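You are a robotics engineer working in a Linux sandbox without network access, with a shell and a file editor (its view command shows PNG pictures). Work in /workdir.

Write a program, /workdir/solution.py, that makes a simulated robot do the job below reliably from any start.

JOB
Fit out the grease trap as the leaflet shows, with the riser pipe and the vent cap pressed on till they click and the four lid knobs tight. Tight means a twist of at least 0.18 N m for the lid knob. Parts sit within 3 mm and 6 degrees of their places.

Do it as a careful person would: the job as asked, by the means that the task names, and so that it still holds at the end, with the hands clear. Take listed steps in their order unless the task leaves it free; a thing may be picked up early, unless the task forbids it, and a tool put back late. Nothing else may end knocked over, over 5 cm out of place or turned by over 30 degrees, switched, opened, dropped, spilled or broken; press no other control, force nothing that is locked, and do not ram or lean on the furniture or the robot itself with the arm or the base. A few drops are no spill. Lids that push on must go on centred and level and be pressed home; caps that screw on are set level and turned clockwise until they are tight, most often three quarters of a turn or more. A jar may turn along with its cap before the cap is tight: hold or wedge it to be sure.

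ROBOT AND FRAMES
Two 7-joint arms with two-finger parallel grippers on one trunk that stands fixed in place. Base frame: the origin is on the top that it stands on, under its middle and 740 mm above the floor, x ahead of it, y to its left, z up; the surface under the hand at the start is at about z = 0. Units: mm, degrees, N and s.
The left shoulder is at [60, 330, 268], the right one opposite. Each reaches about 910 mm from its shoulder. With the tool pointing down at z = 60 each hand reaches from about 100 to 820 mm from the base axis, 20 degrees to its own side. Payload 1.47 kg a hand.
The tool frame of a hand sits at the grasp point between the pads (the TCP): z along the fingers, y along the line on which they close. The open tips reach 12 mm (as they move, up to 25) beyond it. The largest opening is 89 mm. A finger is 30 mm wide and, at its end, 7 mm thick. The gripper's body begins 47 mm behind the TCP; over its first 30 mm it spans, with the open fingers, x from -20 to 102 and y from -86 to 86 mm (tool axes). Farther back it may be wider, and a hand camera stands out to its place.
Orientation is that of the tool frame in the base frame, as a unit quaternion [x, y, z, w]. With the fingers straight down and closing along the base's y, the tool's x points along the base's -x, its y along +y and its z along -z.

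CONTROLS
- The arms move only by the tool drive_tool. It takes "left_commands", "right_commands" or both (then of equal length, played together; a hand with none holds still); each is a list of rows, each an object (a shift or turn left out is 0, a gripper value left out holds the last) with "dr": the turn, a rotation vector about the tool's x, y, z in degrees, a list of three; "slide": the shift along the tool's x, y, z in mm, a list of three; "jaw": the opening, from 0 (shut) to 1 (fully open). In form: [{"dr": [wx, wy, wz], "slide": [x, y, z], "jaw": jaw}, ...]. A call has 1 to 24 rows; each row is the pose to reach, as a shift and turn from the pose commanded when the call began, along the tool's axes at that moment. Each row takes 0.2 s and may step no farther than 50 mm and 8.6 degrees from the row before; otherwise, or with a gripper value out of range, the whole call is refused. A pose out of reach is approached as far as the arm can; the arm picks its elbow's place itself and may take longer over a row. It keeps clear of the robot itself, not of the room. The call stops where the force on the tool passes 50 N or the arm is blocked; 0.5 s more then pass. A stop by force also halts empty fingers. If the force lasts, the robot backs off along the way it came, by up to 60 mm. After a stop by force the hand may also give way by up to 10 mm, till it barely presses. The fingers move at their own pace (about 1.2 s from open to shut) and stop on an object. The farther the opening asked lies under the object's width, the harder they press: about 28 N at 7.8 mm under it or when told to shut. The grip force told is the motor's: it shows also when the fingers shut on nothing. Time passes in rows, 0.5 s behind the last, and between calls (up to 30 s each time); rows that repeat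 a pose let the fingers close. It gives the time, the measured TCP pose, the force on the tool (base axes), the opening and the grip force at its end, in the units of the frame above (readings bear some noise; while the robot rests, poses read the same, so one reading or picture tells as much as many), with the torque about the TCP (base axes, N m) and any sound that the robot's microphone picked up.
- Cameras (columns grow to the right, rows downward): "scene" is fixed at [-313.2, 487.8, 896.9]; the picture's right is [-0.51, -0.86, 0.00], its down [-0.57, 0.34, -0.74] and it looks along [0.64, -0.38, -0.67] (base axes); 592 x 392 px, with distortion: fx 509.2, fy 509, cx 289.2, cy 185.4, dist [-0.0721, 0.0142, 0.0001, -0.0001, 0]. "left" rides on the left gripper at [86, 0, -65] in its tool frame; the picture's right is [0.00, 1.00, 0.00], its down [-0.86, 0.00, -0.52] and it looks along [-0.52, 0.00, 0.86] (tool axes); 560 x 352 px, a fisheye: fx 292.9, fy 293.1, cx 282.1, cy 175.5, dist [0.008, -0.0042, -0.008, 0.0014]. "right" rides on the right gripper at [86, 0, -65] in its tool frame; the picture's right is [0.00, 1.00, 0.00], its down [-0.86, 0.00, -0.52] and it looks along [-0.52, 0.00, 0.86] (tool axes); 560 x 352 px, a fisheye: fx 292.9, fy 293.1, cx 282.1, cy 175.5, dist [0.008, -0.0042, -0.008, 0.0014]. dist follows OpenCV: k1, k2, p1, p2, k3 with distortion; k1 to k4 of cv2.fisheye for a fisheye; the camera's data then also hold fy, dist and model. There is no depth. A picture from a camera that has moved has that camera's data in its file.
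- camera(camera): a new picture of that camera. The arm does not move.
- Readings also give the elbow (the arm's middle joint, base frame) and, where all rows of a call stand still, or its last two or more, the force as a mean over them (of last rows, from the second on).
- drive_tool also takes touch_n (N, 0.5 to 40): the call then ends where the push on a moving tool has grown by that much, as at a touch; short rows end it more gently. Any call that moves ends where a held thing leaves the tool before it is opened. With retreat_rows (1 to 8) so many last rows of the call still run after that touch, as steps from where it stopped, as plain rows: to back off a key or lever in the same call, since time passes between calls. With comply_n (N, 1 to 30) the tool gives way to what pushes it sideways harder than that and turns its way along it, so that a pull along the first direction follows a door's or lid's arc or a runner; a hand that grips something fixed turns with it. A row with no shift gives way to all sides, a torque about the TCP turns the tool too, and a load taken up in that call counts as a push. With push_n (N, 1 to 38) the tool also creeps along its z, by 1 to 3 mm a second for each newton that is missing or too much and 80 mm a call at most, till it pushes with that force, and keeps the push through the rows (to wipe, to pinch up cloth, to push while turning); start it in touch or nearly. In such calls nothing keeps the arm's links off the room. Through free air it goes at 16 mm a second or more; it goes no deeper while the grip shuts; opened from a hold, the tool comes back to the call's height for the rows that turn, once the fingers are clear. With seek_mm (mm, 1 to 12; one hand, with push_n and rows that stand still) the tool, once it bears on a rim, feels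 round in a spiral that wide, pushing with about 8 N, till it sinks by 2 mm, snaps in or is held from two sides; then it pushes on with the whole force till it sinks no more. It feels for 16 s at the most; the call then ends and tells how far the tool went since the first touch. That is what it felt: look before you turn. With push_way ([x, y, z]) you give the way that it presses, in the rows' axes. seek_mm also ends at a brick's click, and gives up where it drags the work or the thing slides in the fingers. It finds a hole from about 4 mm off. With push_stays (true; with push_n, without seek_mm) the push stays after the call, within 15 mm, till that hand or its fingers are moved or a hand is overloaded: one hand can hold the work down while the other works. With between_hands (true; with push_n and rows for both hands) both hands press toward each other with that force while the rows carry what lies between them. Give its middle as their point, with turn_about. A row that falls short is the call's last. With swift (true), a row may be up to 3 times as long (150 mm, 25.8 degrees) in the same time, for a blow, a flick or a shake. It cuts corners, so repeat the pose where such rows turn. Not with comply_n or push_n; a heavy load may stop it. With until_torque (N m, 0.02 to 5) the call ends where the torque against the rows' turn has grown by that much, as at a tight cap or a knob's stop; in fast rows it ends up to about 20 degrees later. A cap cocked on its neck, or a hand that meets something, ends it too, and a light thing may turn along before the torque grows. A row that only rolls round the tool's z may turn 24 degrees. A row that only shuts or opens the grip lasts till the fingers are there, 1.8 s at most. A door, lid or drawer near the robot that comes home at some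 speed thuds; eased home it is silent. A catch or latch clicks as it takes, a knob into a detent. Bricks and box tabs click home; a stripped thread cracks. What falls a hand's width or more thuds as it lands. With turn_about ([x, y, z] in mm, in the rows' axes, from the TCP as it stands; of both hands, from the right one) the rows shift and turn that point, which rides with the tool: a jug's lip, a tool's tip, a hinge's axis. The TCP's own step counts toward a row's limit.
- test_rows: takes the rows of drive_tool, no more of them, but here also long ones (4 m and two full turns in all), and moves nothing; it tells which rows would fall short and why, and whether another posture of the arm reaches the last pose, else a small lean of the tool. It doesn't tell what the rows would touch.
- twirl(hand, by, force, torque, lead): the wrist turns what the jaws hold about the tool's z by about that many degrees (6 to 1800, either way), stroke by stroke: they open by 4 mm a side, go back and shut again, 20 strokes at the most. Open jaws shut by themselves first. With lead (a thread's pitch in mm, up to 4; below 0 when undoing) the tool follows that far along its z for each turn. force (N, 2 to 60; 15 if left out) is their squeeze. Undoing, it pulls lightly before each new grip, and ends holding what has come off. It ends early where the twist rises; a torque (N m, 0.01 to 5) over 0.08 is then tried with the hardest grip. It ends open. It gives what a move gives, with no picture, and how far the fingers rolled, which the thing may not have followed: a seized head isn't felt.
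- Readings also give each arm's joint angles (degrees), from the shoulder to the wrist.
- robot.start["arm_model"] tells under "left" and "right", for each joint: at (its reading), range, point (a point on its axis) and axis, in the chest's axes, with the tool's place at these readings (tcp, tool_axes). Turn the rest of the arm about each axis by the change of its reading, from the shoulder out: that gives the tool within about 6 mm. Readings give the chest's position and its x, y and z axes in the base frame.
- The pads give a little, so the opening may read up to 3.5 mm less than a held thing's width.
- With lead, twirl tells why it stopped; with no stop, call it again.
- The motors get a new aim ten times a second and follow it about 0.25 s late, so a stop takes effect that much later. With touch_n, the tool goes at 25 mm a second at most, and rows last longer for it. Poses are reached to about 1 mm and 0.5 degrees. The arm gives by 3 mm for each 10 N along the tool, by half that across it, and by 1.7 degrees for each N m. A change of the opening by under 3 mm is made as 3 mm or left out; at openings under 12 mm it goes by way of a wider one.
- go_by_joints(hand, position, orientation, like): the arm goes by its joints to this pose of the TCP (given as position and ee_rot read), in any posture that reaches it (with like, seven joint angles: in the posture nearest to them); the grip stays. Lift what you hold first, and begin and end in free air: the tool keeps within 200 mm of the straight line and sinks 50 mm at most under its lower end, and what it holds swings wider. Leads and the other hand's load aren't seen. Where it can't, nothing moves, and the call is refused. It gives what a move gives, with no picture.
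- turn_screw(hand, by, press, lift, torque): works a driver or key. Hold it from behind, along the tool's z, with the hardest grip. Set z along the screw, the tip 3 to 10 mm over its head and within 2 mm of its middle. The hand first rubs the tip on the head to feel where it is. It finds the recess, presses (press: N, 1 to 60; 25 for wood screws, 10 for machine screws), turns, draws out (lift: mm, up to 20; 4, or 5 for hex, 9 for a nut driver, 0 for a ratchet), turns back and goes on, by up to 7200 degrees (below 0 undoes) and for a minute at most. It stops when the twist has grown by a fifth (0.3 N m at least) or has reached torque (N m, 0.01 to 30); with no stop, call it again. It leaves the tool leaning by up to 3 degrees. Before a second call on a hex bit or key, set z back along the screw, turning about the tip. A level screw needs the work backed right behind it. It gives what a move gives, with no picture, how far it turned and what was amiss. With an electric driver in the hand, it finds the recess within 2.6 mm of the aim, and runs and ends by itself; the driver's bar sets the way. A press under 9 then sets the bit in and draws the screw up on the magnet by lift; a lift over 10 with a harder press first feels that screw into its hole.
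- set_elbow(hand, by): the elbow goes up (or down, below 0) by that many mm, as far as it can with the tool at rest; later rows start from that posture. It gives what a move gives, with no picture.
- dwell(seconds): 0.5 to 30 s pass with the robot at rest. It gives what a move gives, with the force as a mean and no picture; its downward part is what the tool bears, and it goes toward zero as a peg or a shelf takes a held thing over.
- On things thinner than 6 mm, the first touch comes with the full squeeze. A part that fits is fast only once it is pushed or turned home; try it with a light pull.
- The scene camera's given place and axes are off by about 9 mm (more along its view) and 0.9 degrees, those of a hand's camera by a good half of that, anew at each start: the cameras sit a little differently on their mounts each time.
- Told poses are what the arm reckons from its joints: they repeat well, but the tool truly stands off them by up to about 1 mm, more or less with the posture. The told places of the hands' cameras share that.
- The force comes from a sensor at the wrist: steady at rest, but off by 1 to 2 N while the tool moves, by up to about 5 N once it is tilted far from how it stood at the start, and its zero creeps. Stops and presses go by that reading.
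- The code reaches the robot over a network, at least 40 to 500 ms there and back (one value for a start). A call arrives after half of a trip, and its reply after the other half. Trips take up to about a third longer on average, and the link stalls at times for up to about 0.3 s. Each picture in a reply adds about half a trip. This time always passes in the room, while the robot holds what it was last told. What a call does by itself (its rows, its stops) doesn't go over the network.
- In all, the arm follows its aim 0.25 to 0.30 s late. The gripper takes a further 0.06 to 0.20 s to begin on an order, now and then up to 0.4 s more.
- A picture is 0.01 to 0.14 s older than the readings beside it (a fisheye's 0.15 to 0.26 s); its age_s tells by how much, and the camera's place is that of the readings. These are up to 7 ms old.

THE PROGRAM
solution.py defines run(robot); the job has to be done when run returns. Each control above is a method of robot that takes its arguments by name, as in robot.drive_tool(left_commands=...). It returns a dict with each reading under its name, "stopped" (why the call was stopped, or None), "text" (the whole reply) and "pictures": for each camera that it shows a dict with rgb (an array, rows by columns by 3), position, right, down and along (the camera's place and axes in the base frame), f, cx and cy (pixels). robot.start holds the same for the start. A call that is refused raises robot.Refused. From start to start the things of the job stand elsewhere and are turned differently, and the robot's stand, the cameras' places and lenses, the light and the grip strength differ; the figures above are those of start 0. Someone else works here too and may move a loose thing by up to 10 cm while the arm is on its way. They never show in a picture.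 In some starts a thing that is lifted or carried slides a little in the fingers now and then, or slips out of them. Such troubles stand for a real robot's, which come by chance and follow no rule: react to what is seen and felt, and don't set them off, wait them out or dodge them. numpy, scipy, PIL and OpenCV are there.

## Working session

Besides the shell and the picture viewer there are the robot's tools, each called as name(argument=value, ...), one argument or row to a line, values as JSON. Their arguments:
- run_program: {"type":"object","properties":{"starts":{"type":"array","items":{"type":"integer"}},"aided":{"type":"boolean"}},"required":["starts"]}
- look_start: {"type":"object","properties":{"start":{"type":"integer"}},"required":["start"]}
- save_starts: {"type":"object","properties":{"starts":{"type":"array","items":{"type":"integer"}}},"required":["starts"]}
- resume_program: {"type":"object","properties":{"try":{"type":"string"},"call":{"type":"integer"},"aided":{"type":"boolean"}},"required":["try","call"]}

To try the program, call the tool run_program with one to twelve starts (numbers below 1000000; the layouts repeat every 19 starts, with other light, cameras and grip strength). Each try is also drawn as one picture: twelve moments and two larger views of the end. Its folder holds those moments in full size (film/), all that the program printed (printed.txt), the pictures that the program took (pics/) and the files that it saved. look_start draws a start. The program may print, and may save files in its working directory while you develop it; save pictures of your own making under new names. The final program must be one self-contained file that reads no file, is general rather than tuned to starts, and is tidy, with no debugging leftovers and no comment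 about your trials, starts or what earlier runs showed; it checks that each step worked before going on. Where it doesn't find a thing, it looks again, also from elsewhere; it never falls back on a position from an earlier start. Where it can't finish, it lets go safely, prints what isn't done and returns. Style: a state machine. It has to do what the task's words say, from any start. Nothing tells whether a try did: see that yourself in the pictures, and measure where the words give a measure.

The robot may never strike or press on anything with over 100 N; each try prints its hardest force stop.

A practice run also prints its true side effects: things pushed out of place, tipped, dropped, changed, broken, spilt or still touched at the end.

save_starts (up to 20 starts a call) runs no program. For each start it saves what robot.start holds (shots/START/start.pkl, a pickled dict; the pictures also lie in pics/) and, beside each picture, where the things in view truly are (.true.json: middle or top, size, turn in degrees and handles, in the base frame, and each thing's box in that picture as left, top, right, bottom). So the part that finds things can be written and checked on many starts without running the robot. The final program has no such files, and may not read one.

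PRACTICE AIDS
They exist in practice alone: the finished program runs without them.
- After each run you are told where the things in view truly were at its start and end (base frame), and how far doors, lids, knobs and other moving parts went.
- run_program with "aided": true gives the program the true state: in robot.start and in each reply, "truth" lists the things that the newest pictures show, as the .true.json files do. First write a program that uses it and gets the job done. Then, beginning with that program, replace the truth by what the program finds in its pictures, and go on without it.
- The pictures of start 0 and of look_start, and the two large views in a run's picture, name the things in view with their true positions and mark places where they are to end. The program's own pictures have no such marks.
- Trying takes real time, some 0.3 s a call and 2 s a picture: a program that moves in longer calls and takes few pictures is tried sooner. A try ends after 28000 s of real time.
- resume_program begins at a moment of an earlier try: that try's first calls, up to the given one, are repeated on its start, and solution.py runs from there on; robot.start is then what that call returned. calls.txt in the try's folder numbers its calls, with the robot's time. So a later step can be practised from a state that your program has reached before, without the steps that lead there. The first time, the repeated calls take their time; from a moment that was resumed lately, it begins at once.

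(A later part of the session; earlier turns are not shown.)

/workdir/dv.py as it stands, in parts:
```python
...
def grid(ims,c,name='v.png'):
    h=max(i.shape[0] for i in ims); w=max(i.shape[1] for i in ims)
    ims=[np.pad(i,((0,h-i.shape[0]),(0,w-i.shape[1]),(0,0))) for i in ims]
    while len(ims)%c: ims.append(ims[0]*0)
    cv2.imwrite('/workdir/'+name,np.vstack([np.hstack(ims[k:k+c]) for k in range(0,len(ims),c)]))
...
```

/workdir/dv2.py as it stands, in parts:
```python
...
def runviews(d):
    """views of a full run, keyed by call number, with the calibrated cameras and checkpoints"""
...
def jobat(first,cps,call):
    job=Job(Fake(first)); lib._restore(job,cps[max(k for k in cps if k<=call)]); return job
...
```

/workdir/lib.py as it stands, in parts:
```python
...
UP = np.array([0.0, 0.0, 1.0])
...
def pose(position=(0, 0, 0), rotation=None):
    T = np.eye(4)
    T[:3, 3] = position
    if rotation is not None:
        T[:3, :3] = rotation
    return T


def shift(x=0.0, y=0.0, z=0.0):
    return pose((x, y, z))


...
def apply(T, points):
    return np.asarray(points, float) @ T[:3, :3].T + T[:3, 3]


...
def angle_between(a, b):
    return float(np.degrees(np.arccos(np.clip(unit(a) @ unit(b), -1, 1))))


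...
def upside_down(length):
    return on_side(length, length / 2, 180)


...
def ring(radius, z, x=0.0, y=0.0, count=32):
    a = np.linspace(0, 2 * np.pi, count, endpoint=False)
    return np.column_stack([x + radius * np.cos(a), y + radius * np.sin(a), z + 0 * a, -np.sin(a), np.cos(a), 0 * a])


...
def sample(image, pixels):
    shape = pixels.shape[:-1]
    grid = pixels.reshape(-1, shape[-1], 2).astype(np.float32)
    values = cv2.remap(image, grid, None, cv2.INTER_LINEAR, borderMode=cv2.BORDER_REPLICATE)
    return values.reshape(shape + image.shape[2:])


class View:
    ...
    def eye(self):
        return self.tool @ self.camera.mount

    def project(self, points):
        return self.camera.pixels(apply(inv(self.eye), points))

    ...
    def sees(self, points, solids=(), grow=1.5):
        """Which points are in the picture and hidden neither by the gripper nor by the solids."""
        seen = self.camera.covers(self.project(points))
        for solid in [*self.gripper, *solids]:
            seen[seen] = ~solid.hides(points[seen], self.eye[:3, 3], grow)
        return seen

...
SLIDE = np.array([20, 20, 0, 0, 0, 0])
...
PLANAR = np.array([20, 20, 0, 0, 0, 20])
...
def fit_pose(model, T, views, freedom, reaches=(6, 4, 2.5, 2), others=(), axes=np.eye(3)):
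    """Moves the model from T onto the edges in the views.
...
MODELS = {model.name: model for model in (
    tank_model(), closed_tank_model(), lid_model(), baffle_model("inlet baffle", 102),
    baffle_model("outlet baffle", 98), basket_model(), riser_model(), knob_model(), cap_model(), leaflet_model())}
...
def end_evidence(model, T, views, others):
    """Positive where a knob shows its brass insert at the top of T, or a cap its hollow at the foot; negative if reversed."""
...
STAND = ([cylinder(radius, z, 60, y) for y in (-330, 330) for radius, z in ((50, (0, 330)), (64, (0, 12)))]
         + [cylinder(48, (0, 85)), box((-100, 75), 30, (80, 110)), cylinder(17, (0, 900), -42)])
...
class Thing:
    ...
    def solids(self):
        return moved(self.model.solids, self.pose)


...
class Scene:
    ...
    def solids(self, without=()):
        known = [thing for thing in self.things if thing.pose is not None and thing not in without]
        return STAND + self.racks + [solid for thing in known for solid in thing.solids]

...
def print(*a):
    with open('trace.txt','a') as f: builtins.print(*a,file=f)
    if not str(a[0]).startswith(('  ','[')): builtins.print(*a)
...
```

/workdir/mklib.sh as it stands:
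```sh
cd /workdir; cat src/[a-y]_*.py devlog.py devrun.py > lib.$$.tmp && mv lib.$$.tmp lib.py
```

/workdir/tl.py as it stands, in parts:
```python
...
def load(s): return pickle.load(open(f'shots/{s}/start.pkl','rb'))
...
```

View /workdir/v.png

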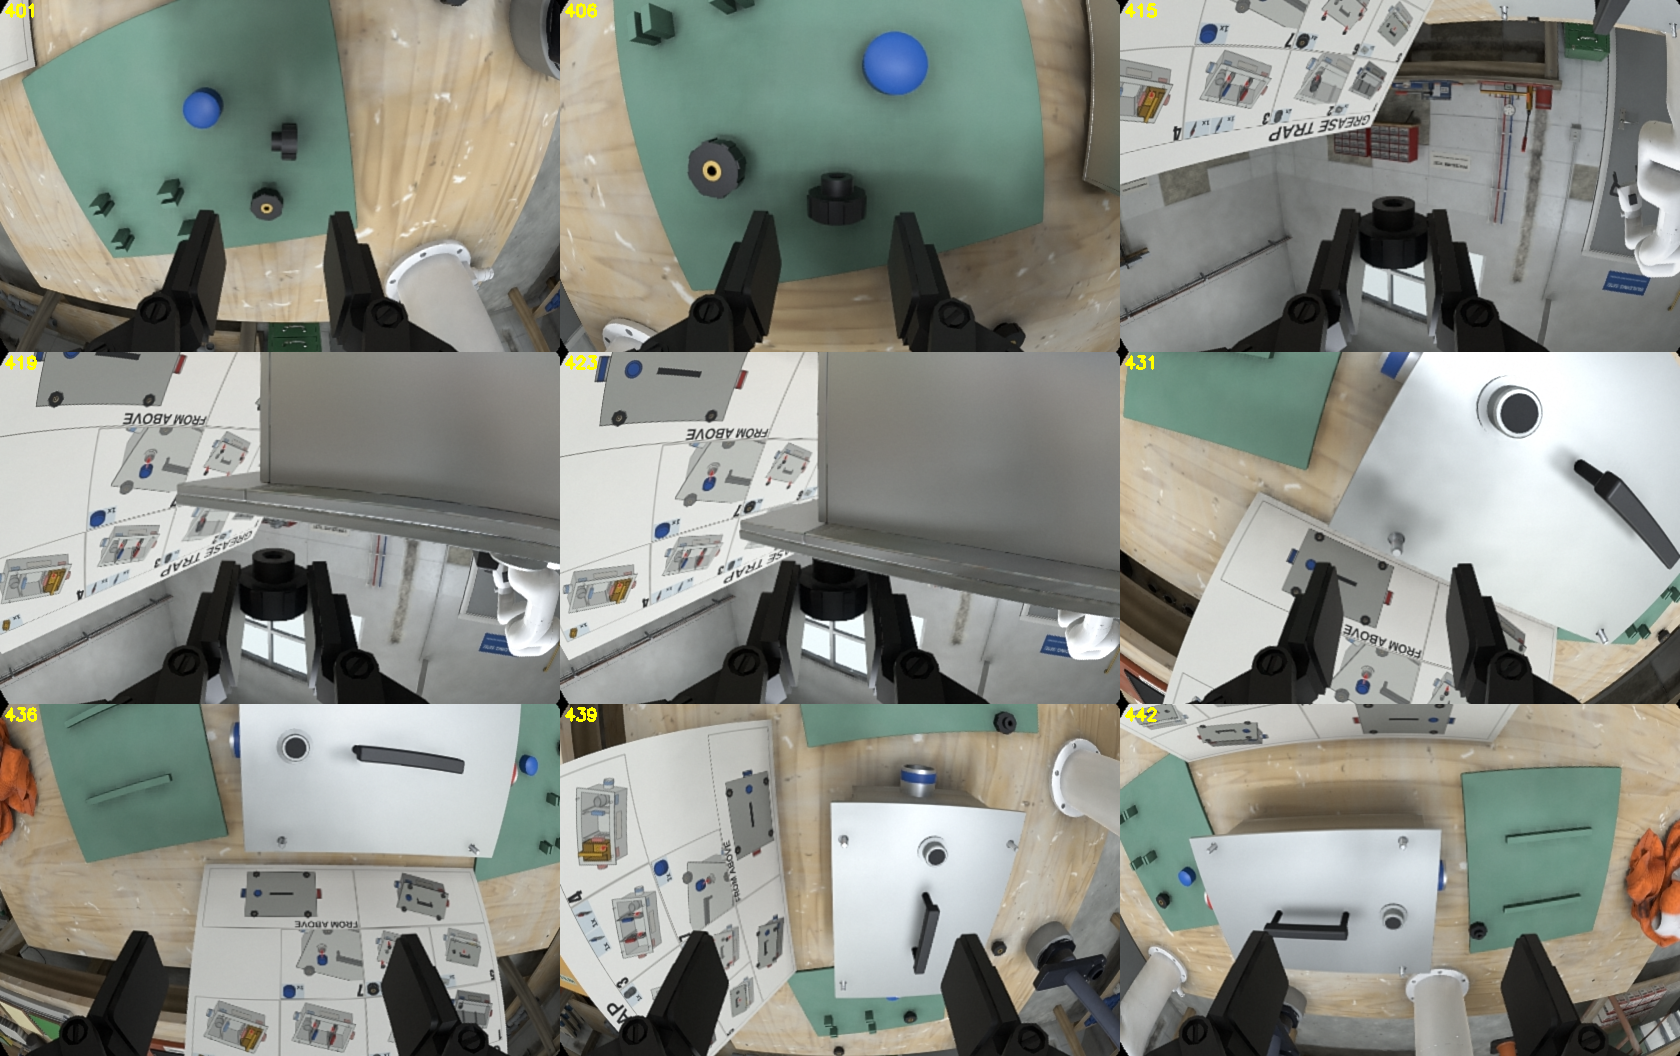

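```bash
cd /workdir && cat src/e_fit.py src/g_find.py
```

```text
# ---------------------------------------------------------------------------
# Fitting a model's edges to pictures
# ---------------------------------------------------------------------------

@dataclass
class Model:
    """A thing in its own frame: origin in the middle of its foot, z up."""
    name: str
    solids: list
    edges: np.ndarray
    barrels: list = field(default_factory=list)     # cylinders whose flanks count as edges
    marks: list = field(default_factory=list)       # pairs of points and a colour that tell its ends apart
    painted: int = None                             # how many of the solids bear its colour, if not all

    @cached_property
    def skin(self):
        return skin(self.solids, 12)

    @cached_property
    def middle(self):
        return (self.skin.min(axis=0) + self.skin.max(axis=0)) / 2

    @cached_property
    def radius(self):
        return np.linalg.norm(self.skin - self.middle, axis=1).max()

    @cached_property
    def paint(self):
        """Points just under its coloured surface."""
        points = skin(self.solids[:self.painted], 6 if self.painted else 12)
        return points + 0.15 * ((points.min(axis=0) + points.max(axis=0)) / 2 - points)

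    @cached_property
    def corners(self):
        """The outermost points of its coloured part."""
        return np.vstack([solid.skin(8 if solid.round else 200) for solid in self.solids[:self.painted]])

    def edges_toward(self, eye):
        """The edges that the model itself doesn't hide from eye, all in its own frame."""
        edges = np.vstack([self.edges] + [flanks(barrel, eye) for barrel in self.barrels])
        for solid in self.solids:
            edges = edges[~solid.hides(edges[:, :3], eye, -0.45)]
        return edges

    def outline(self, T, view, others=()):
        """The edges that view shows of the model at T, in the model's frame."""
        edges = self.edges_toward(apply(inv(T), view.eye[:3, 3]))
        return edges[view.sees(apply(T, edges[:, :3]), others)]


def placed(T, edges):
    return np.hstack([apply(T, edges[:, :3]), edges[:, 3:] @ T[:3, :3].T])


# How far a fit may move a pose: shifts in mm, then turns in degrees.
SLIDE = np.array([20, 20, 0, 0, 0, 0])
SLIGHTLY = np.array([1, 1, 0, 0, 0, 1])
PLANAR = np.array([20, 20, 0, 0, 0, 20])
FREE = np.array([20, 20, 10, 5, 5, 20])
TUMBLING = np.array([20, 20, 20, 15, 15, 20])


def fit_pose(model, T, views, freedom, reaches=(6, 4, 2.5, 2), others=(), axes=np.eye(3)):
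    """Moves the model from T onto the edges in the views.

    Gives the pose and its support, the share of its visible edges that the pictures bear out."""
    free = np.asarray(freedom) > 0
    stiffness = np.diag(1 / np.asarray(freedom, float)[free] ** 2)
    tones = [view.tones for view in views]
    total, support = np.zeros(6), 0.0
    for reach in reaches:
        centre = apply(T, model.middle)
        rows, misses, strengths = [], [], []
        for view, tone in zip(views, tones):
            edges = placed(T, model.outline(T, view, others))
            if len(edges) < 8:
                continue
            found, normal, strength = search_edges(view, tone, edges, reach)
            pixels = view.project(edges[:, :3])
            slope = np.stack([np.sum((view.project(edges[:, :3] + step) - pixels) * normal, axis=1)
                              for step in np.eye(3)], axis=1)
            rows.append(np.hstack([slope @ axes, np.radians(np.cross(edges[:, :3] - centre, slope)) @ axes]))
            misses.append(np.sum((found - pixels) * normal, axis=1))
            strengths.append(strength)
        if not rows:
            return T, 0.0
        J, miss, strength = np.vstack(rows)[:, free], np.concatenate(misses), np.concatenate(strengths)
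        step = np.zeros(free.sum())
        for scale in np.geomspace(reach, reach / 3, 5):
            weight = strength / (1 + ((miss - J @ step) / scale) ** 2) ** 2
            step = np.linalg.solve((J.T * weight) @ J + stiffness, (J.T * weight) @ miss - stiffness @ total[free])
        support = float(np.mean(strength * np.exp(-((miss - J @ step) / 1.2) ** 2)))
        six = np.zeros(6)
        six[free] = step
        total += six
        frame = pose(centre, axes)
        T = frame @ twist(six) @ inv(frame) @ T
    return T, support


# ---------------------------------------------------------------------------
# Finding things
# ---------------------------------------------------------------------------

CELL = 3.0
VIVID = ("red", "yellow", "blue")


@dataclass
class Sign:
    """How a thing in one attitude shows from above: a patch of colour at some height."""
    colour: str
    height: float
    half: tuple                     # half the patch's length and width, or its radius
    attitudes: list                 # the thing's poses that give this patch, seen from its middle on the ground


# The ways in which a round part lies: how high its middle is then, and how far its axis is tipped.
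LYING = {"riser": [(19.3, 90)], "knob": [(13.5, 90), (11.8, 55)], "cap": [(15, 90)]}


def round_attitudes(name, count=8):
    length = 2 * MODELS[name].middle[2]
    lying = [T for height, angle in LYING[name] for T in turned(on_side(length, height, angle), count)]
    return [np.eye(4), upside_down(length)] + lying


def roughly(*attitudes):
    return [turn(z=yaw) @ T for T in attitudes for yaw in (0, -4, 4, -8, 8)]


SIGNS = {
    "tank": [Sign("grey", RIM, (135, 96), [np.eye(4)])],
    "closed tank": [Sign("grey", RIM + LID_THICKNESS, (135, 96), [np.eye(4)])],
    "lid": [Sign("grey", 17, (135, 96), [shift(z=10), np.eye(4)])],
    "leaflet": [Sign("paper", 0, (45, 210), turned(shift(x=-45), 2))],
    "inlet baffle": [Sign("red", 98, (7, 27), roughly(np.eye(4))),
                     Sign("red", 9, (9, 27), roughly(*turned(on_side(2 * 94, 6.1, 87.2), 2)))],
    "outlet baffle": [Sign("blue", 94, (7, 27), roughly(np.eye(4))),
                      Sign("blue", 9, (9, 27), roughly(*turned(on_side(2 * 90, 6.1, 87.1), 2)))],
    "basket": [Sign("yellow", 60, (34, 64), roughly(np.eye(4), *turned(on_side(70, 33), 2)))],
    "riser": [Sign("grey", 20, (27, 20), turned(on_side(52, 19.3), 2)),
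              Sign("grey", 45, (21,), [np.eye(4), upside_down(52)])],
    "knob": [Sign("black", 14, (15,), round_attitudes("knob"))],
    "cap": [Sign("blue", 12, (16,), round_attitudes("cap"))],
}


def overhead(views, masks, colours, z):
    """The mean share of the colours on the plane at height z, and how well each cell was seen."""
    grid = plane_grid(z, CELL)
    total, weight = np.zeros((2,) + grid.shape[:2], np.float32)
    for view, mask in zip(views, masks):
        eye = view.eye[:3, 3]
        near = np.hypot(grid[..., 0] - eye[0], grid[..., 1] - eye[1]) < 2.3 * (eye[2] - z)
        if not near.any():
            continue
        window = tuple(slice(k.min(), k.max() + 1) for k in np.nonzero(near))
        pixels = view.project(grid[window])
        seen = ramp(sample(mask, pixels), 0.8, 1) * ramp(unit(eye - grid[window])[..., 2], 0.4, 0.8)
        seen *= view.camera.covers(pixels)
        total[window] += seen * sample(sum(view.share(colour) for colour in colours), pixels)
        weight[window] += seen
    return total / (weight + 1e-3), np.minimum(weight, 1)


def best_run(values):
    """The slice with the largest sum."""
    sums = np.r_[0, np.cumsum(values)]
    end = np.argmax(sums - np.minimum.accumulate(sums))
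    return slice(np.argmin(sums[:end + 1]), end)


def patch_kernels(half, yaw, border):
    """The inside of a patch and a border around it, on the overhead grid."""
    n = int((np.linalg.norm(half) + 1.5 * border + 3) / CELL)
    cells = np.stack(np.mgrid[-n:n + 1, -n:n + 1, 0:1], axis=-1)[:, :, 0] * CELL
    shape = cylinder(half[0], (-999, 999)) if len(half) == 1 else box(*half, 999).moved(turn(z=yaw))
    distance = shape.distance(cells)
    inside = ramp(distance, 1, -2) * (distance > -2 * border)
    around = ramp(distance, 0, 3) * (distance < border + 2)
    return [(kernel / kernel.sum()).astype(np.float32) for kernel in (inside, around)]


def spot(sign, views, masks, ground, region, count):
    """The likeliest places of a sign, as pairs of a score and the pose of the patch's middle on the ground."""
    share, seen = overhead(views, masks, [sign.colour], ground + sign.height)
    small = max(sign.half) < 40
    yaws = [0] if len(sign.half) == 1 else np.arange(0, 180, 10 if small else 4)
    scores = []
    for yaw in yaws:
        inside, around = ([cv2.filter2D(image, -1, kernel, borderType=cv2.BORDER_CONSTANT) for image in (share * seen, seen)]
                          for kernel in patch_kernels(sign.half, yaw, 8 if small else 14))
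        scores.append(inside[0] / np.maximum(inside[1], 0.6) - (around[0] + 0.02) / (around[1] + 0.04))
    best, which = np.max(scores, axis=0) * region, np.argmax(scores, axis=0)
    grid, places = plane_grid(ground, CELL), []
    while len(places) < count and best.max() > 0.25:
        cell = np.unravel_index(best.argmax(), best.shape)
        places.append((float(best[cell]), flat(*grid[cell], yaws[which[cell]])))
        best[np.linalg.norm(grid - grid[cell], axis=-1) < 1.7 * max(sign.half)] = 0
    return places


def view_worth(model, T, view, others):
    """Grows with how many of the model's edges the view shows, and how large."""
    pixels = view.project(apply(T, model.outline(T, view, others)[:, :3])).astype(np.float32)
    return len(pixels) * np.sqrt(cv2.contourArea(cv2.convexHull(pixels))) if len(pixels) > 2 else 0.0


def best_views(model, T, views, others, count):
    worth = [view_worth(model, T, view, others) for view in views]
    return [views[k] for k in np.argsort(worth)[::-1][:count] if worth[k] > 0.25 * max(worth)]


def match(model, guesses, views, others, freedom):
    """Fits each guess; gives the pairs of pose and support, the best first."""
    def ranked(poses, reaches):
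        fits = [fit_pose(model, T, views, freedom, reaches, others) for T in poses]
        if model.name in ("knob", "cap"):
            fits = [(T, support * (0.6 if end_evidence(model, T, views, others) < 0 else 1)) for T, support in fits]
        return sorted(fits, key=lambda fit: -fit[1])

    return ranked([T for T, _ in ranked(guesses, (7, 4))[:4]], (3, 2, 2))


HALF_TURN = turn(z=180)


def mark_evidence(model, T, views, others):
    """Positive where the model's marks show as at T, negative where they show as with it turned half round."""
    evidence = 0.0
    for view, (marks, colour), (sign, P) in itertools.product(views, model.marks, ((1, T), (-1, T @ HALF_TURN))):
        points = apply(P, marks)
        points = points[view.sees(points, others) & view.sees(points, moved(model.solids, P), -1.0)]
        if len(points) > 3:
            evidence += 2 * sign * float(sample(view.share(colour), view.project(points)[None]).mean())
    return evidence


def end_evidence(model, T, views, others):
    """Positive where a knob shows its brass insert at the top of T, or a cap its hollow at the foot; negative if reversed."""
    barrel, evidence = model.barrels[0].moved(T), 0.0
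    for view in views:
        facing = 90 - angle_between(view.eye[:3, 3] - barrel.frame[:3, 3], T[:3, 2])
        rings = [ring(radius, np.sign(facing) * barrel.half[2])[:, :3] for radius in (3, 4.5, 6, 9.5, 13.2)]
        points = apply(barrel.frame, rings)
        if abs(facing) > 25 and view.sees(points.reshape(-1, 3), others).mean() > 0.9:
            tones = sample(view.tones, view.project(points))
            brass = np.ptp(np.percentile(tones[:4] @ (1, 1, -2), (30, 92))) - 0.27
            smooth = 0.25 - np.mean(tones[4] - tones[3])
            evidence += np.sign(facing) * np.clip(10 * (brass if model.name == "knob" else smooth), -1, 2)
    return evidence


def socket_evidence(T, views, others):
    """Positive where the riser's wide socket lies at the foot of T, negative where it lies at the top.

    The socket shows by its width and by the thin line of its step."""
    widths, lines = [], []
    for view in views:
        eye = apply(inv(T), view.eye[:3, 3])
        if not 27 < angle_between(eye - (0, 0, 26), UP) < 153:
            continue
        swell = []
        for zone in ((2, 14), (38, 50)):
            edges = flanks(cylinder(19.2, zone), eye, 1.0)
            points, outward = apply(T, edges[:, :3]), unit(edges[:, :3] * (1, 1, 0)) @ T[:3, :3].T
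            found, normal, strength = search_edges(view, view.tones, placed(T, edges), 4)
            pixels = view.project(points)
            offset = np.sum((found - pixels) * normal, axis=1) / np.sum((view.project(points + outward) - pixels) * normal, axis=1)
            offset[~view.sees(points, others) | (strength < 0.15)] = np.nan
            swell.append([np.nanmedian(side) if np.isfinite(side).sum() > 4 else np.nan for side in offset.reshape(2, -1)])
        widths.append(np.clip(np.sum(np.subtract(*swell)) / 2, -1, 1))
        contrast = []
        for z in (16, 36):
            arc = ring(19.2, z, count=90)[:, :3]
            arc = arc[(np.sum(unit(arc * (1, 1, 0)) * unit(eye - arc), axis=1) > 0.25) & view.sees(apply(T, arc), others)]
            if len(arc) < 10:
                break
            strips = apply(T, arc[:, None] + np.arange(-4, 4.1, 0.25)[:, None] * UP)
            profile = sample(view.tones, view.project(strips)).mean(axis=(0, 2))
            contrast.append(np.abs(2 * profile[6:-6] - profile[:-12] - profile[12:]).max())
        if len(contrast) == 2:
            lines.append(np.clip((contrast[0] - contrast[1]) / 0.08, -1, 1))
    return float(np.nansum(widths) + np.sum(lines))


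# ---------------------------------------------------------------------------
# Finding a thing that has fallen and may lie any way
# ---------------------------------------------------------------------------

def sweep(model, attitudes, shifts, views, others, count=10):
    """The poses, out of all the attitudes at all the shifts, along whose outlines the views show most edges."""
    scores = np.zeros((len(attitudes), len(shifts)))
    for view in views:
        down, right = np.gradient(view.tones.mean(axis=-1))
        grain = np.dstack([down ** 2 - right ** 2, -2 * right * down]) / (right ** 2 + down ** 2 + 0.04 ** 2)[..., None]
        grain = cv2.GaussianBlur(grain, (0, 0), 1.2) * view.clear_pixels(others, apply(attitudes[0], model.middle)[2])[..., None]
        for score, T in zip(scores, attitudes):
            edges = placed(T, model.edges_toward(apply(inv(T), view.eye[:3, 3])))[::2]
            pixels = view.project(edges[:, :3] + shifts[:, None])
            u, v = unit(view.project(edges[:, :3] + edges[:, 3:] + shifts[:, None]) - pixels).transpose(2, 0, 1)
            score += np.sum(sample(grain, pixels) * np.dstack([u * u - v * v, 2 * u * v]), axis=2).mean(axis=1)
    poses = []
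    for _ in range(count):
        attitude, place = np.unravel_index(scores.argmax(), scores.shape)
        poses.append(pose(shifts[place]) @ attitudes[attitude])
        scores[:, np.linalg.norm(shifts - shifts[place], axis=1) < 9] = -np.inf
    return poses


def colour_clouds(colour, views, others, region, count):
    """Clouds of points over the region that have the colour in the views that see them, the largest first."""
    grid = plane_grid(0, CELL)[::2, ::2] + np.arange(3, 200, 2 * CELL)[:, None, None, None] * UP
    inside = np.broadcast_to(region[::2, ::2], grid.shape[:3]).copy()
    points, shares = grid[inside], []
    for view in views:
        pixels = view.project(points)
        column, row = np.clip(pixels, 0, view.camera.size - 1).round().astype(int).T
        shares.append(view.camera.covers(pixels) & (cv2.blur(view.share(colour), (3, 3))[row, column] > 0.4))
    kept = np.sum(shares, axis=0) > 1
    seen = np.array([view.sees(points[kept], others) for view in views])
    votes = (np.array(shares)[:, kept] & seen).sum(axis=0)
    apart = np.min([solid.distance(points[kept]) for solid in others], axis=0) > 2
    kept[kept] = apart & (votes > 1) & (votes > 0.75 * seen.sum(axis=0))
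    inside[inside] = kept
    labels, _ = ndimage.label(inside, np.ones((3, 3, 3)))
    sizes = np.bincount(labels[inside], minlength=1)
    return [grid[labels == label] for label in np.argsort(-sizes)[:count] if sizes[label] > 5]


WAYS = ring(1, 0, count=16)[:, :2]


def extent(view, colour, cloud):
    """How far the patch of colour that shows the cloud reaches in each of the ways, or None without such a patch."""
    labels, _ = ndimage.label(cv2.blur(view.share(colour), (3, 3)) > 0.4)
    column, row = view.project(cloud[view.sees(cloud)]).round().astype(int).T
    hits = np.bincount(labels[row, column], minlength=1)
    hits[0] = 0
    pixels = np.argwhere((hits > 0.1 * len(cloud))[np.minimum(labels, len(hits) - 1)] & (labels < len(hits)))
    return (pixels[:, ::-1] @ WAYS.T).max(axis=0) if len(pixels) else None


def overflow(model, T, views):
    """How far the patch of its colour reaches beyond the model at T, as a share of the model's size in the views."""
    shares = [0.0]
    for view in views:
        reach, spread = extent(view, SIGNS[model.name][0].colour, apply(T, model.paint)), view.project(apply(T, model.corners)) @ WAYS.T
        if reach is not None:
            shares.append(np.maximum(reach - spread.max(axis=0), 0).mean() / np.ptp(spread, axis=0).mean())
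    return sum(shares) / len(views)


def fill_patches(model, T, patches, others):
    """Moves the model from T until its painted part fills the patches, pairs of a view and an extent.

    Gives the pose and the mean miss in pixels."""
    points = model.corners
    for _ in range(8):
        frame = pose(apply(T, points).mean(axis=0))
        trials = np.array([apply(frame @ twist(six) @ inv(frame) @ T, points) for six in np.vstack([np.zeros(6), np.eye(6)])])
        misses = []
        for view, reach in patches:
            spread = view.project(trials) @ WAYS.T
            miss = spread.max(axis=1) - reach
            misses.append(miss * ((miss[0] < 0) | view.sees(trials[0], others)[spread[0].argmax(axis=0)]))
        misses = np.hstack(misses)
        J = (misses[1:] - misses[0]).T
        weighted = J.T / np.hypot(1, misses[0] / 3)
        T = frame @ twist(-np.linalg.solve(weighted @ J + 0.3 * np.eye(6), weighted @ misses[0])) @ inv(frame) @ T
    return T, np.abs(misses[0]).mean()


def handle_poses(cloud):
    """Poses of the lid, if a cloud of dark points has the shape of its handle."""
    centre = cloud.mean(axis=0)
    _, spread, (along, *_) = np.linalg.svd((cloud - centre) / np.sqrt(len(cloud)), full_matrices=False)
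    if not (19 < spread[0] < 35 and spread[1] < 15):
        return []
    handle = flat(*centre, heading(along)) @ turn(y=angle_between(along, UP) - 90)
    poses = [handle @ turn(x=roll) @ shift(z=-29) for roll in range(-84, 85, 4)]
    return [T for T in poses if apply(T, MODELS["lid"].skin)[:, 2].min() > -15]


def tumbled_poses(model, cloud, views, others):
    """Poses in which the model would fill a cloud of its colour."""
    colour, centre = SIGNS[model.name][0].colour, cloud.mean(axis=0)
    patches = [patch for patch in ((view, extent(view, colour, cloud)) for view in views) if patch[1] is not None]
    if len(patches) < 2:
        return []
    if model.barrels:
        attitudes = [pose(rotation=T[:3, :3]) for sign in SIGNS[model.name] for T in sign.attitudes]
    else:
        lengths = [np.linalg.svd((cloud - centre) * (1, 1, rise), full_matrices=False)[2][0] for rise in (1, 0)]
        attitudes = [pose(rotation=Rotation.align_vectors([length], [(0, 1, 0)])[0].as_matrix()) @ turn(y=roll)
                     for length in lengths[:1 + (abs(lengths[0][2]) > 0.2)] for roll in range(0, 360, 10)]
    middle = (model.paint.min(axis=0) + model.paint.max(axis=0)) / 2
    fits = [fill_patches(model, pose(centre) @ T @ pose(-middle), patches, others) for T in attitudes]
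    fits = [fit for fit in fits if apply(fit[0], model.skin)[:, 2].min() > -15]
    return [T for T, miss in fits if miss < min(6, 1.5 * min(fit[1] for fit in fits) + 0.5)]
```

```bash
cd /workdir && cat t88.py; sh mklib.sh; python3 - <<'E'
from dv2 import *
V,cps,R,first=runviews('runs/051_start208')
ims=[]
for k in (439,445,448,482,500,503,511,514,572,581,585,595):
    if k not in V: print('no',k); continue
    v=V[k]; P=np.array([[216,-383,18.]]) if k<580 else (apply(v.tool,[[0,0,20]]) if k<590 else np.array([[420,-59,135.]]))
    c=v.project(P)[0]; x,y=int(c[0]),int(c[1])
    im=np.pad(v.rgb,((60,60),(60,60),(0,0)))[y:y+120,x:x+120,::-1]
    im=cv2.resize(np.clip((im/255.)**0.6*255,0,255).astype(np.uint8),None,fx=3,fy=3,interpolation=cv2.INTER_CUBIC); cv2.putText(im,str(k),(4,16),0,0.55,(0,255,255),2); ims.append(im)
grid(ims,4)
E
```

```text
from dv2 import *
def go(d,call,n,lost):
    V,cps,R,first=runviews('runs/'+d); job=jobat(first,cps,call-1); th=job.thing; E=job.eyes
    views=[V[k] for k in V if k<=call][-n:]
    t=min([t for t in views[-1].truth if NM.get(t['name'])==th.name],key=lambda t:np.linalg.norm(th.centre-t['centre'])); th.lost=lost
    C=lambda T:apply(T,th.model.middle); L=[]; cr=E.credit
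    def credit(thing,T,views):
        c=cr(thing,T,views); L.append('(d%.0f t%.0f c%.2f o%.3f)'%(np.linalg.norm(C(T)-t['centre']),tilt(T),c,overflow(th.model,T,views))); return c
    E.credit=credit; t0=time.time()
    T=E.find_in(th,views,150+110*lost)
    print(d,call,'true',t['centre'],t['tilt'],'->',None if T is None else ((C(T)-t['centre']).round(1),round(tilt(T))),'%.0fs'%(time.time()-t0)); print('   ',*L)
    return job,T
if __name__=='__main__':
  go('048_start172',358,3,True); go('048_start174',308,3,True); go('048_start174',334,3,True); go('048_start172',334,2,False); go('048_start172',364,2,False)
no 511Traceback (most recent call last):
  File "<stdin>", line 9, in <module>
cv2.error: OpenCV(4.12.0) /io/opencv/modules/imgproc/src/resize.cpp:4208: error: (-215:Assertion failed) !ssize.empty() in function 'resize'
```

View /workdir/v.png

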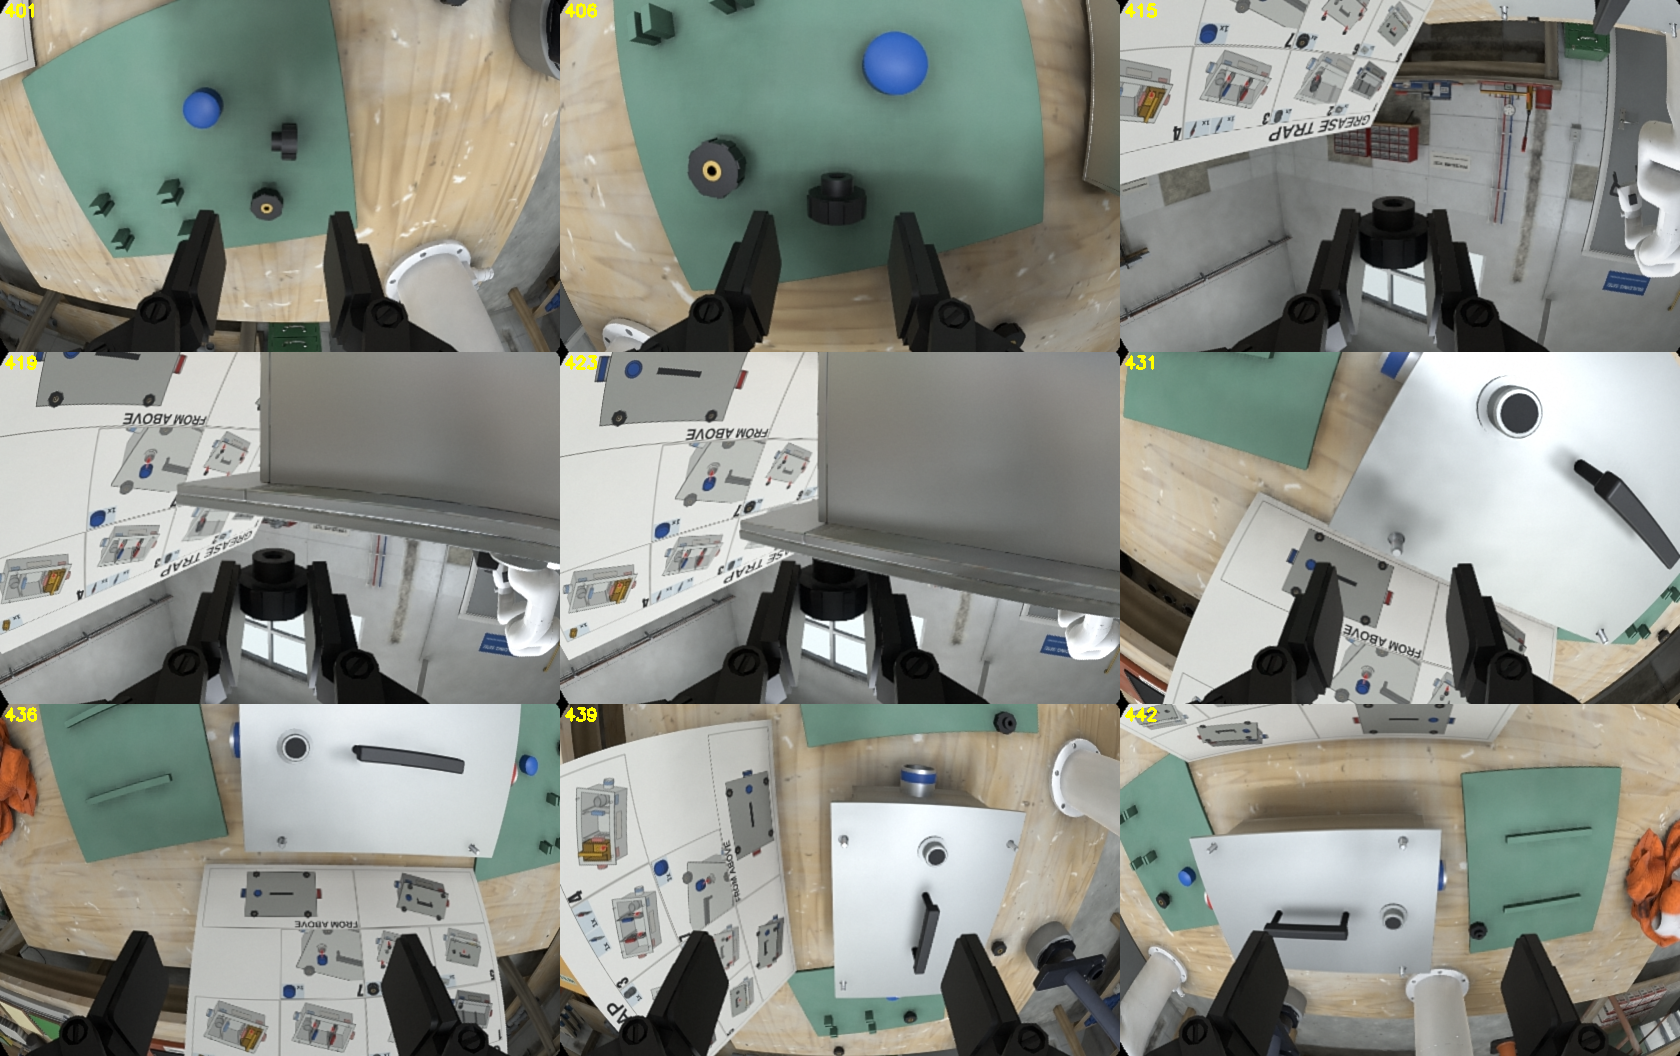

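```bash
cd /workdir; cat > crop.py <<'E'
from dv2 import *
def crop(v,P,label,r=60,z=3,g=0.6):
    c=v.project(np.array([P],float))[0]; x,y=int(np.clip(c[0],0,559)),int(np.clip(c[1],0,351))
    im=np.pad(v.rgb,((r,r),(r,r),(0,0)))[y:y+2*r,x:x+2*r,::-1]
    im=cv2.resize(np.clip((im/255.)**g*255,0,255).astype(np.uint8),None,fx=z,fy=z,interpolation=cv2.INTER_CUBIC); cv2.putText(im,str(label),(4,16),0,0.55,(0,255,255),2); return im
E
python3 - <<'E'
from crop import *
V,cps,R,first=runviews('runs/051_start208')
ims=[]
for k in (439,445,448,482,500,503,514,572,581,585,595):
    if k not in V: print('no',k); continue
    v=V[k]; P=[216,-383,18.] if k<580 else (apply(v.tool,[0,0,20]) if k<590 else [420,-59,135.])
    ims.append(crop(v,P,k))
grid(ims,4)
job=jobat(first,cps,440); th=job.thing; oth=job.scene.solids([th])
for ks in ((445,448),(500,503),(564,567)):
    views=[V[k] for k in ks]
    for name,A in (('up',np.eye(4)),('down',upside_down(20))):
        T,s=fit_pose(th.model,shift(216,-383,8)@A,views,PLANAR,(7,4,3,2,2),oth)
        print(ks,name,apply(T,th.model.middle).round(1),round(s,2),[round(float(end_evidence(th.model,T,[v],oth)),2) for v in views])
E
```

```text
(445, 448) up [ 217.4 -382.7   18. ] 0.38 [2.0, 1.34]
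(445, 448) down [ 218.4 -383.3   18. ] 0.57 [-2.0, 1.0]
(500, 503) up [ 214.6 -383.9   18. ] 0.39 [2.0, 0.33]
(500, 503) down [ 215.8 -383.9   18. ] 0.54 [-2.0, 1.0]
(564, 567) up [ 214.7 -384.    18. ] 0.4 [2.0, 1.3]
(564, 567) down [ 215.8 -384.3   18. ] 0.55 [-2.0, 1.0]
```

View /workdir/v.png

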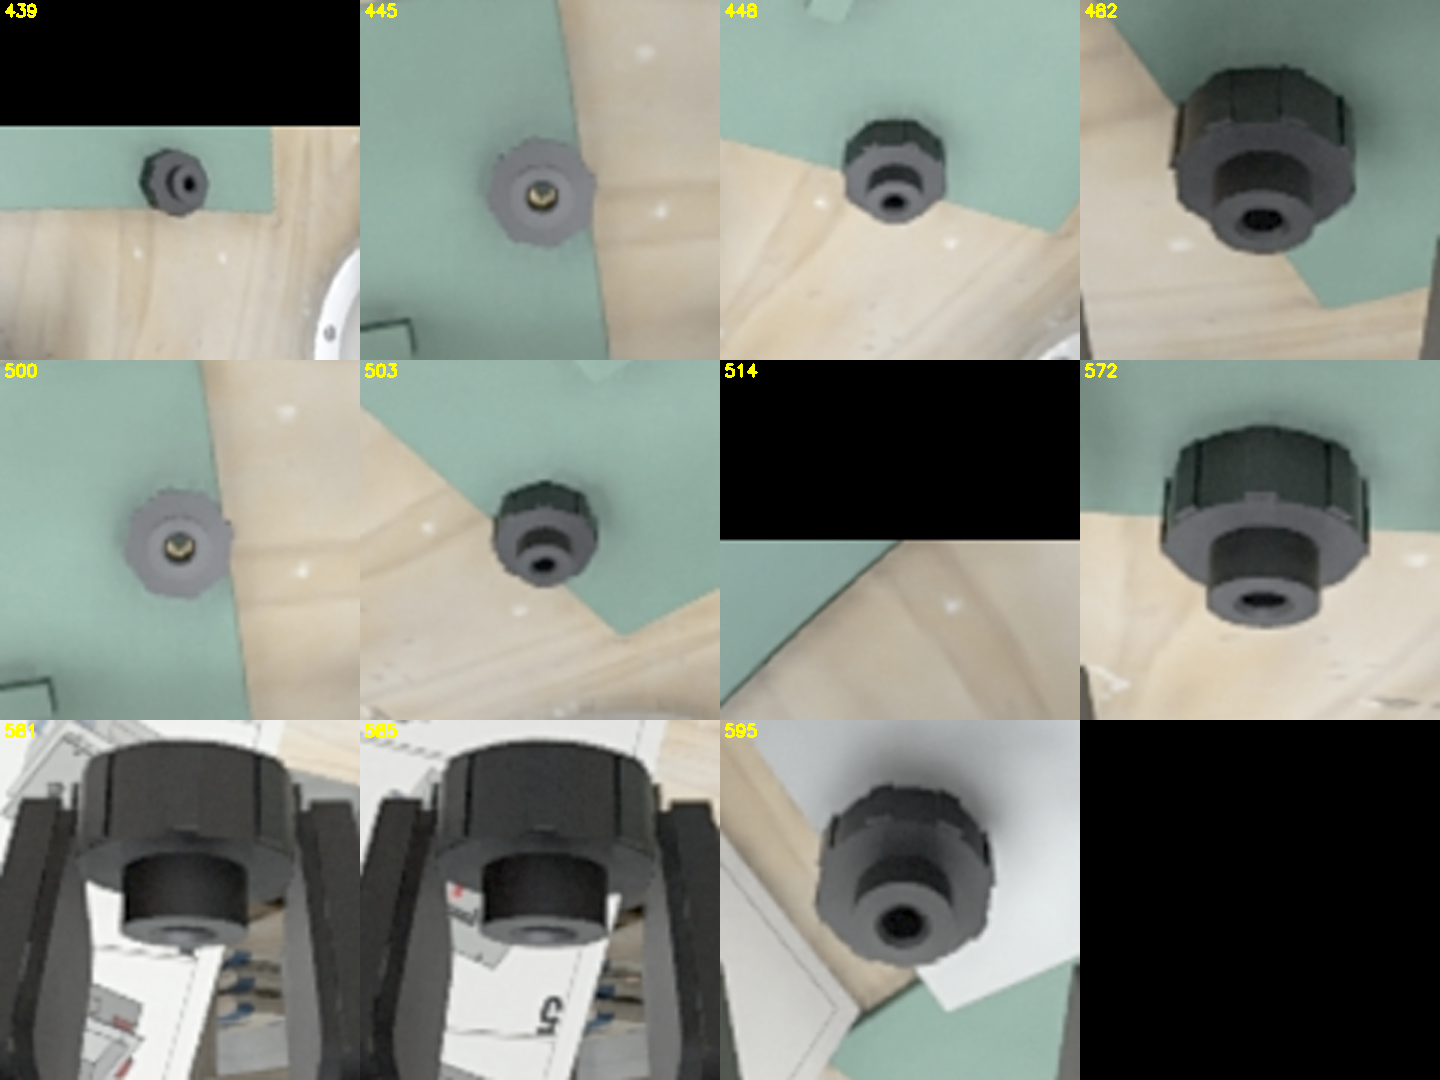

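```bash
cd /workdir; ls runs | cut -d_ -f1 | sort | uniq -c | tail -22 | tr '\n' ' '; cat > k1.py <<'E'
from crop import *
import glob,pickle,sys
out=[]
model=MODELS['knob']
for d in sorted(glob.glob('runs/047*')+glob.glob('runs/050*')+glob.glob('runs/046*')+glob.glob('runs/045*')):
    try: V,cps,R,first=runviews(d)
    except Exception as e: print(d,e); continue
    n=0
    for k,v in V.items():
        if not v.truth or k<54: continue
        for t in v.truth:
            if t['name']!='lid knob': continue
            tl=t.get('tilt',0)
            if 3<tl<177: continue
            c=np.array(t['centre'],float)
            if np.linalg.norm(c-v.eye[:3,3])>330 or np.linalg.norm(c-v.tool[:3,3])<35 or c[2]>140: continue
            if not v.sees(c[None]+np.array([[0,0,10],[14,0,0],[-14,0,0],[0,14,0],[0,-14,0]]),()).all(): continue
            if tl<3 and (k*7+n)%4: continue
            job=jobat(first,cps,k); oth=[s for th in job.scene.things if th.name!='knob' and th.pose is not None for s in th.solids]+STAND
            if not v.sees(c[None]+[0,0,10.5],oth).all(): continue
            T,s=fit_pose(model,pose(c-(0,0,10))@(np.eye(4) if tl<3 else upside_down(20)),[v],SLIDE,(5,3,2,2),oth)
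            if s<0.3: continue
            top=apply(T,model.middle)+(0,0,10)
            radii=np.arange(0,13.1,0.5)
            pts=top+np.array([ring(r,0,count=24)[:,:3] for r in radii])
            tones=sample(v.tones,v.project(pts))
            out.append((d,k,tl>90,90-angle_between(v.eye[:3,3]-top,UP),np.linalg.norm(top-v.eye[:3,3]),tones,end_evidence(model,T,[v],oth))); n+=1
    print(d,n,flush=True)
pickle.dump(out,open('k1.pkl','wb'))
E
time OMP_NUM_THREADS=1 python3 k1.py 2>&1 | tr '\n' ' '
```

```text
      1 030       6 031       4 032       1 033       1 034       1 035      12 036       1 037       1 038       1 039       1 040       1 041      12 042       1 043       1 044      12 045       2 046      12 047      12 048      12 049      12 050      12 051 runs/045_start133 [Errno 2] No such file or directory: 'runs/045_start133/log.pkl' runs/045_start134 [Errno 2] No such file or directory: 'runs/045_start134/log.pkl' runs/045_start135 [Errno 2] No such file or directory: 'runs/045_start135/log.pkl' runs/045_start136 [Errno 2] No such file or directory: 'runs/045_start136/log.pkl' runs/045_start137 [Errno 2] No such file or directory: 'runs/045_start137/log.pkl' runs/045_start138 [Errno 2] No such file or directory: 'runs/045_start138/log.pkl' runs/045_start139 [Errno 2] No such file or directory: 'runs/045_start139/log.pkl' runs/045_start140 [Errno 2] No such file or directory: 'runs/045_start140/log.pkl' runs/045_start141 [Errno 2] No such file or directory: 'runs/045_start141/log.pkl' runs/045_start142 [Errno 2] No such file or directory: 'runs/045_start142/log.pkl' runs/045_start145 [Errno 2] No such file or directory: 'runs/045_start145/log.pkl' runs/045_start150 [Errno 2] No such file or directory: 'runs/045_start150/log.pkl' runs/046_start151 [Errno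 2] No such file or directory: 'runs/046_start151/log.pkl' runs/046_start152 [Errno 2] No such file or directory: 'runs/046_start152/log.pkl' runs/047_start160 9 runs/047_start161 6 runs/047_start162 11 runs/047_start163 12 runs/047_start164 8 runs/047_start165 11 runs/047_start166 20 runs/047_start167 1 runs/047_start168 4 runs/047_start169 3 runs/047_start170 12 runs/047_start171 3 runs/050_start196 6 runs/050_start197 6 runs/050_start198 11 runs/050_start199 16 runs/050_start200 18 runs/050_start201 15 runs/050_start202 15 runs/050_start203 40 runs/050_start204 28 runs/050_start205 5 runs/050_start206 14 runs/050_start207 11 
real	0m22.025s
user	0m19.824s
sys	0m1.300s
```

```bash
cd /workdir; python3 - <<'E'
import pickle,numpy as np
D=pickle.load(open('k1.pkl','rb')); np.set_printoptions(precision=2,suppress=True,linewidth=200)
print(len(D),sum(d[2] for d in D))
Y=np.array([d[5]@(1,1,-2) for d in D]); down=np.array([d[2] for d in D]); el=np.array([d[3] for d in D]); dist=np.array([d[4] for d in D]); ev=np.array([d[6] for d in D])
rel=Y-np.median(Y[:,19:23].reshape(len(D),-1),axis=1)[:,None,None]
for name,m in (('up',~down&(el>25)),('down',down&(el>25)),('down steep',down&(el>70))):
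    print(name,m.sum())
    for q in (2,50,98): print('  q',q,np.percentile(np.percentile(rel[m],70,axis=2),q,axis=0)[:17])
print('old: up wrong',(ev[~down]<0).sum(),'down wrong',(ev[down]<0).sum(), np.sort(ev[down])[:12],np.sort(ev[~down])[:8])
for rr in ((8,9),(8,10),(9,10),(7,8,9,10),(9,)):
  for p in (50,70,85):
    f=np.percentile(rel[:,rr].reshape(len(D),-1),p,axis=1); m=el>25
    print(np.array(rr)/2,p,'up lowest',np.sort(f[m&~down])[:5],'down highest',np.sort(f[m&down])[-5:])
E
```

```text
285 57
up 213
  q 2 [0.   0.09 0.33 0.65 0.61 0.4  0.36 0.32 0.29 0.28 0.26 0.23 0.19 0.08 0.02 0.   0.  ]
  q 50 [1.33 1.39 1.47 1.43 1.35 1.19 1.05 0.94 0.85 0.79 0.73 0.64 0.5  0.36 0.22 0.12 0.06]
  q 98 [2.   1.99 1.86 1.67 1.47 1.29 1.16 1.14 1.11 1.01 0.86 0.73 0.59 0.49 0.37 0.26 0.18]
down 57
  q 2 [-0.18 -0.13 -0.16 -0.16 -0.15 -0.12 -0.1  -0.08 -0.07 -0.06 -0.06 -0.07 -0.06 -0.05 -0.03 -0.02 -0.01]
  q 50 [ 0.01  0.03  0.06  0.07  0.06  0.04  0.02  0.   -0.01 -0.02 -0.02 -0.02 -0.02 -0.02 -0.01 -0.01 -0.  ]
  q 98 [0.22 0.38 0.44 0.37 0.28 0.19 0.1  0.07 0.05 0.03 0.04 0.03 0.04 0.04 0.04 0.03 0.03]
down steep 4
  q 2 [ 0.04  0.1   0.14  0.12  0.12  0.11  0.08  0.03  0.01 -0.   -0.01 -0.01 -0.01 -0.01 -0.    0.    0.  ]
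  q 50 [0.21 0.31 0.35 0.31 0.25 0.17 0.1  0.06 0.05 0.03 0.02 0.02 0.01 0.01 0.01 0.01 0.01]
  q 98 [0.52 0.51 0.57 0.63 0.65 0.61 0.46 0.27 0.1  0.05 0.04 0.03 0.04 0.04 0.04 0.03 0.02]
old: up wrong 5 down wrong 1 [-2.    0.    0.    0.    0.    0.    0.05  1.    1.    1.    1.    1.  ] [-1.   -1.   -1.   -1.   -0.55  0.    0.    0.  ]
[4.  4.5] 50 up lowest [-0.01  0.09  0.15  0.19  0.21] down highest [0.   0.01 0.02 0.03 0.03]
[4.  4.5] 70 up lowest [0.01 0.11 0.18 0.19 0.25] down highest [0.02 0.03 0.03 0.05 0.07]
[4.  4.5] 85 up lowest [0.04 0.12 0.2  0.23 0.27] down highest [0.03 0.04 0.05 0.07 0.11]
[4. 5.] 50 up lowest [0.   0.09 0.16 0.18 0.21] down highest [0.   0.01 0.01 0.02 0.03]
[4. 5.] 70 up lowest [0.03 0.12 0.19 0.2  0.24] down highest [0.02 0.03 0.04 0.04 0.04]
[4. 5.] 85 up lowest [0.04 0.14 0.2  0.23 0.27] down highest [0.03 0.04 0.05 0.07 0.11]
[4.5 5. ] 50 up lowest [0.   0.11 0.16 0.18 0.21] down highest [0.   0.01 0.01 0.02 0.02]
[4.5 5. ] 70 up lowest [0.03 0.13 0.19 0.2  0.24] down highest [0.02 0.02 0.03 0.03 0.04]
[4.5 5. ] 85 up lowest [0.06 0.15 0.19 0.23 0.25] down highest [0.03 0.04 0.04 0.05 0.06]
[3.5 4.  4.5 5. ] 50 up lowest [0.   0.09 0.16 0.19 0.21] down highest [0.01 0.01 0.02 0.02 0.03]
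[3.5 4.  4.5 5. ] 70 up lowest [0.02 0.11 0.19 0.2  0.25] down highest [0.02 0.03 0.03 0.05 0.08]
[3.5 4.  4.5 5. ] 85 up lowest [0.04 0.13 0.2  0.23 0.28] down highest [0.03 0.04 0.05 0.08 0.16]
[4.5] 50 up lowest [-0.    0.1   0.15  0.18  0.21] down highest [0.   0.01 0.02 0.02 0.03]
[4.5] 70 up lowest [0.02 0.11 0.18 0.19 0.25] down highest [0.02 0.03 0.03 0.03 0.05]
[4.5] 85 up lowest [0.05 0.14 0.19 0.23 0.26] down highest [0.03 0.04 0.05 0.06 0.06]
```

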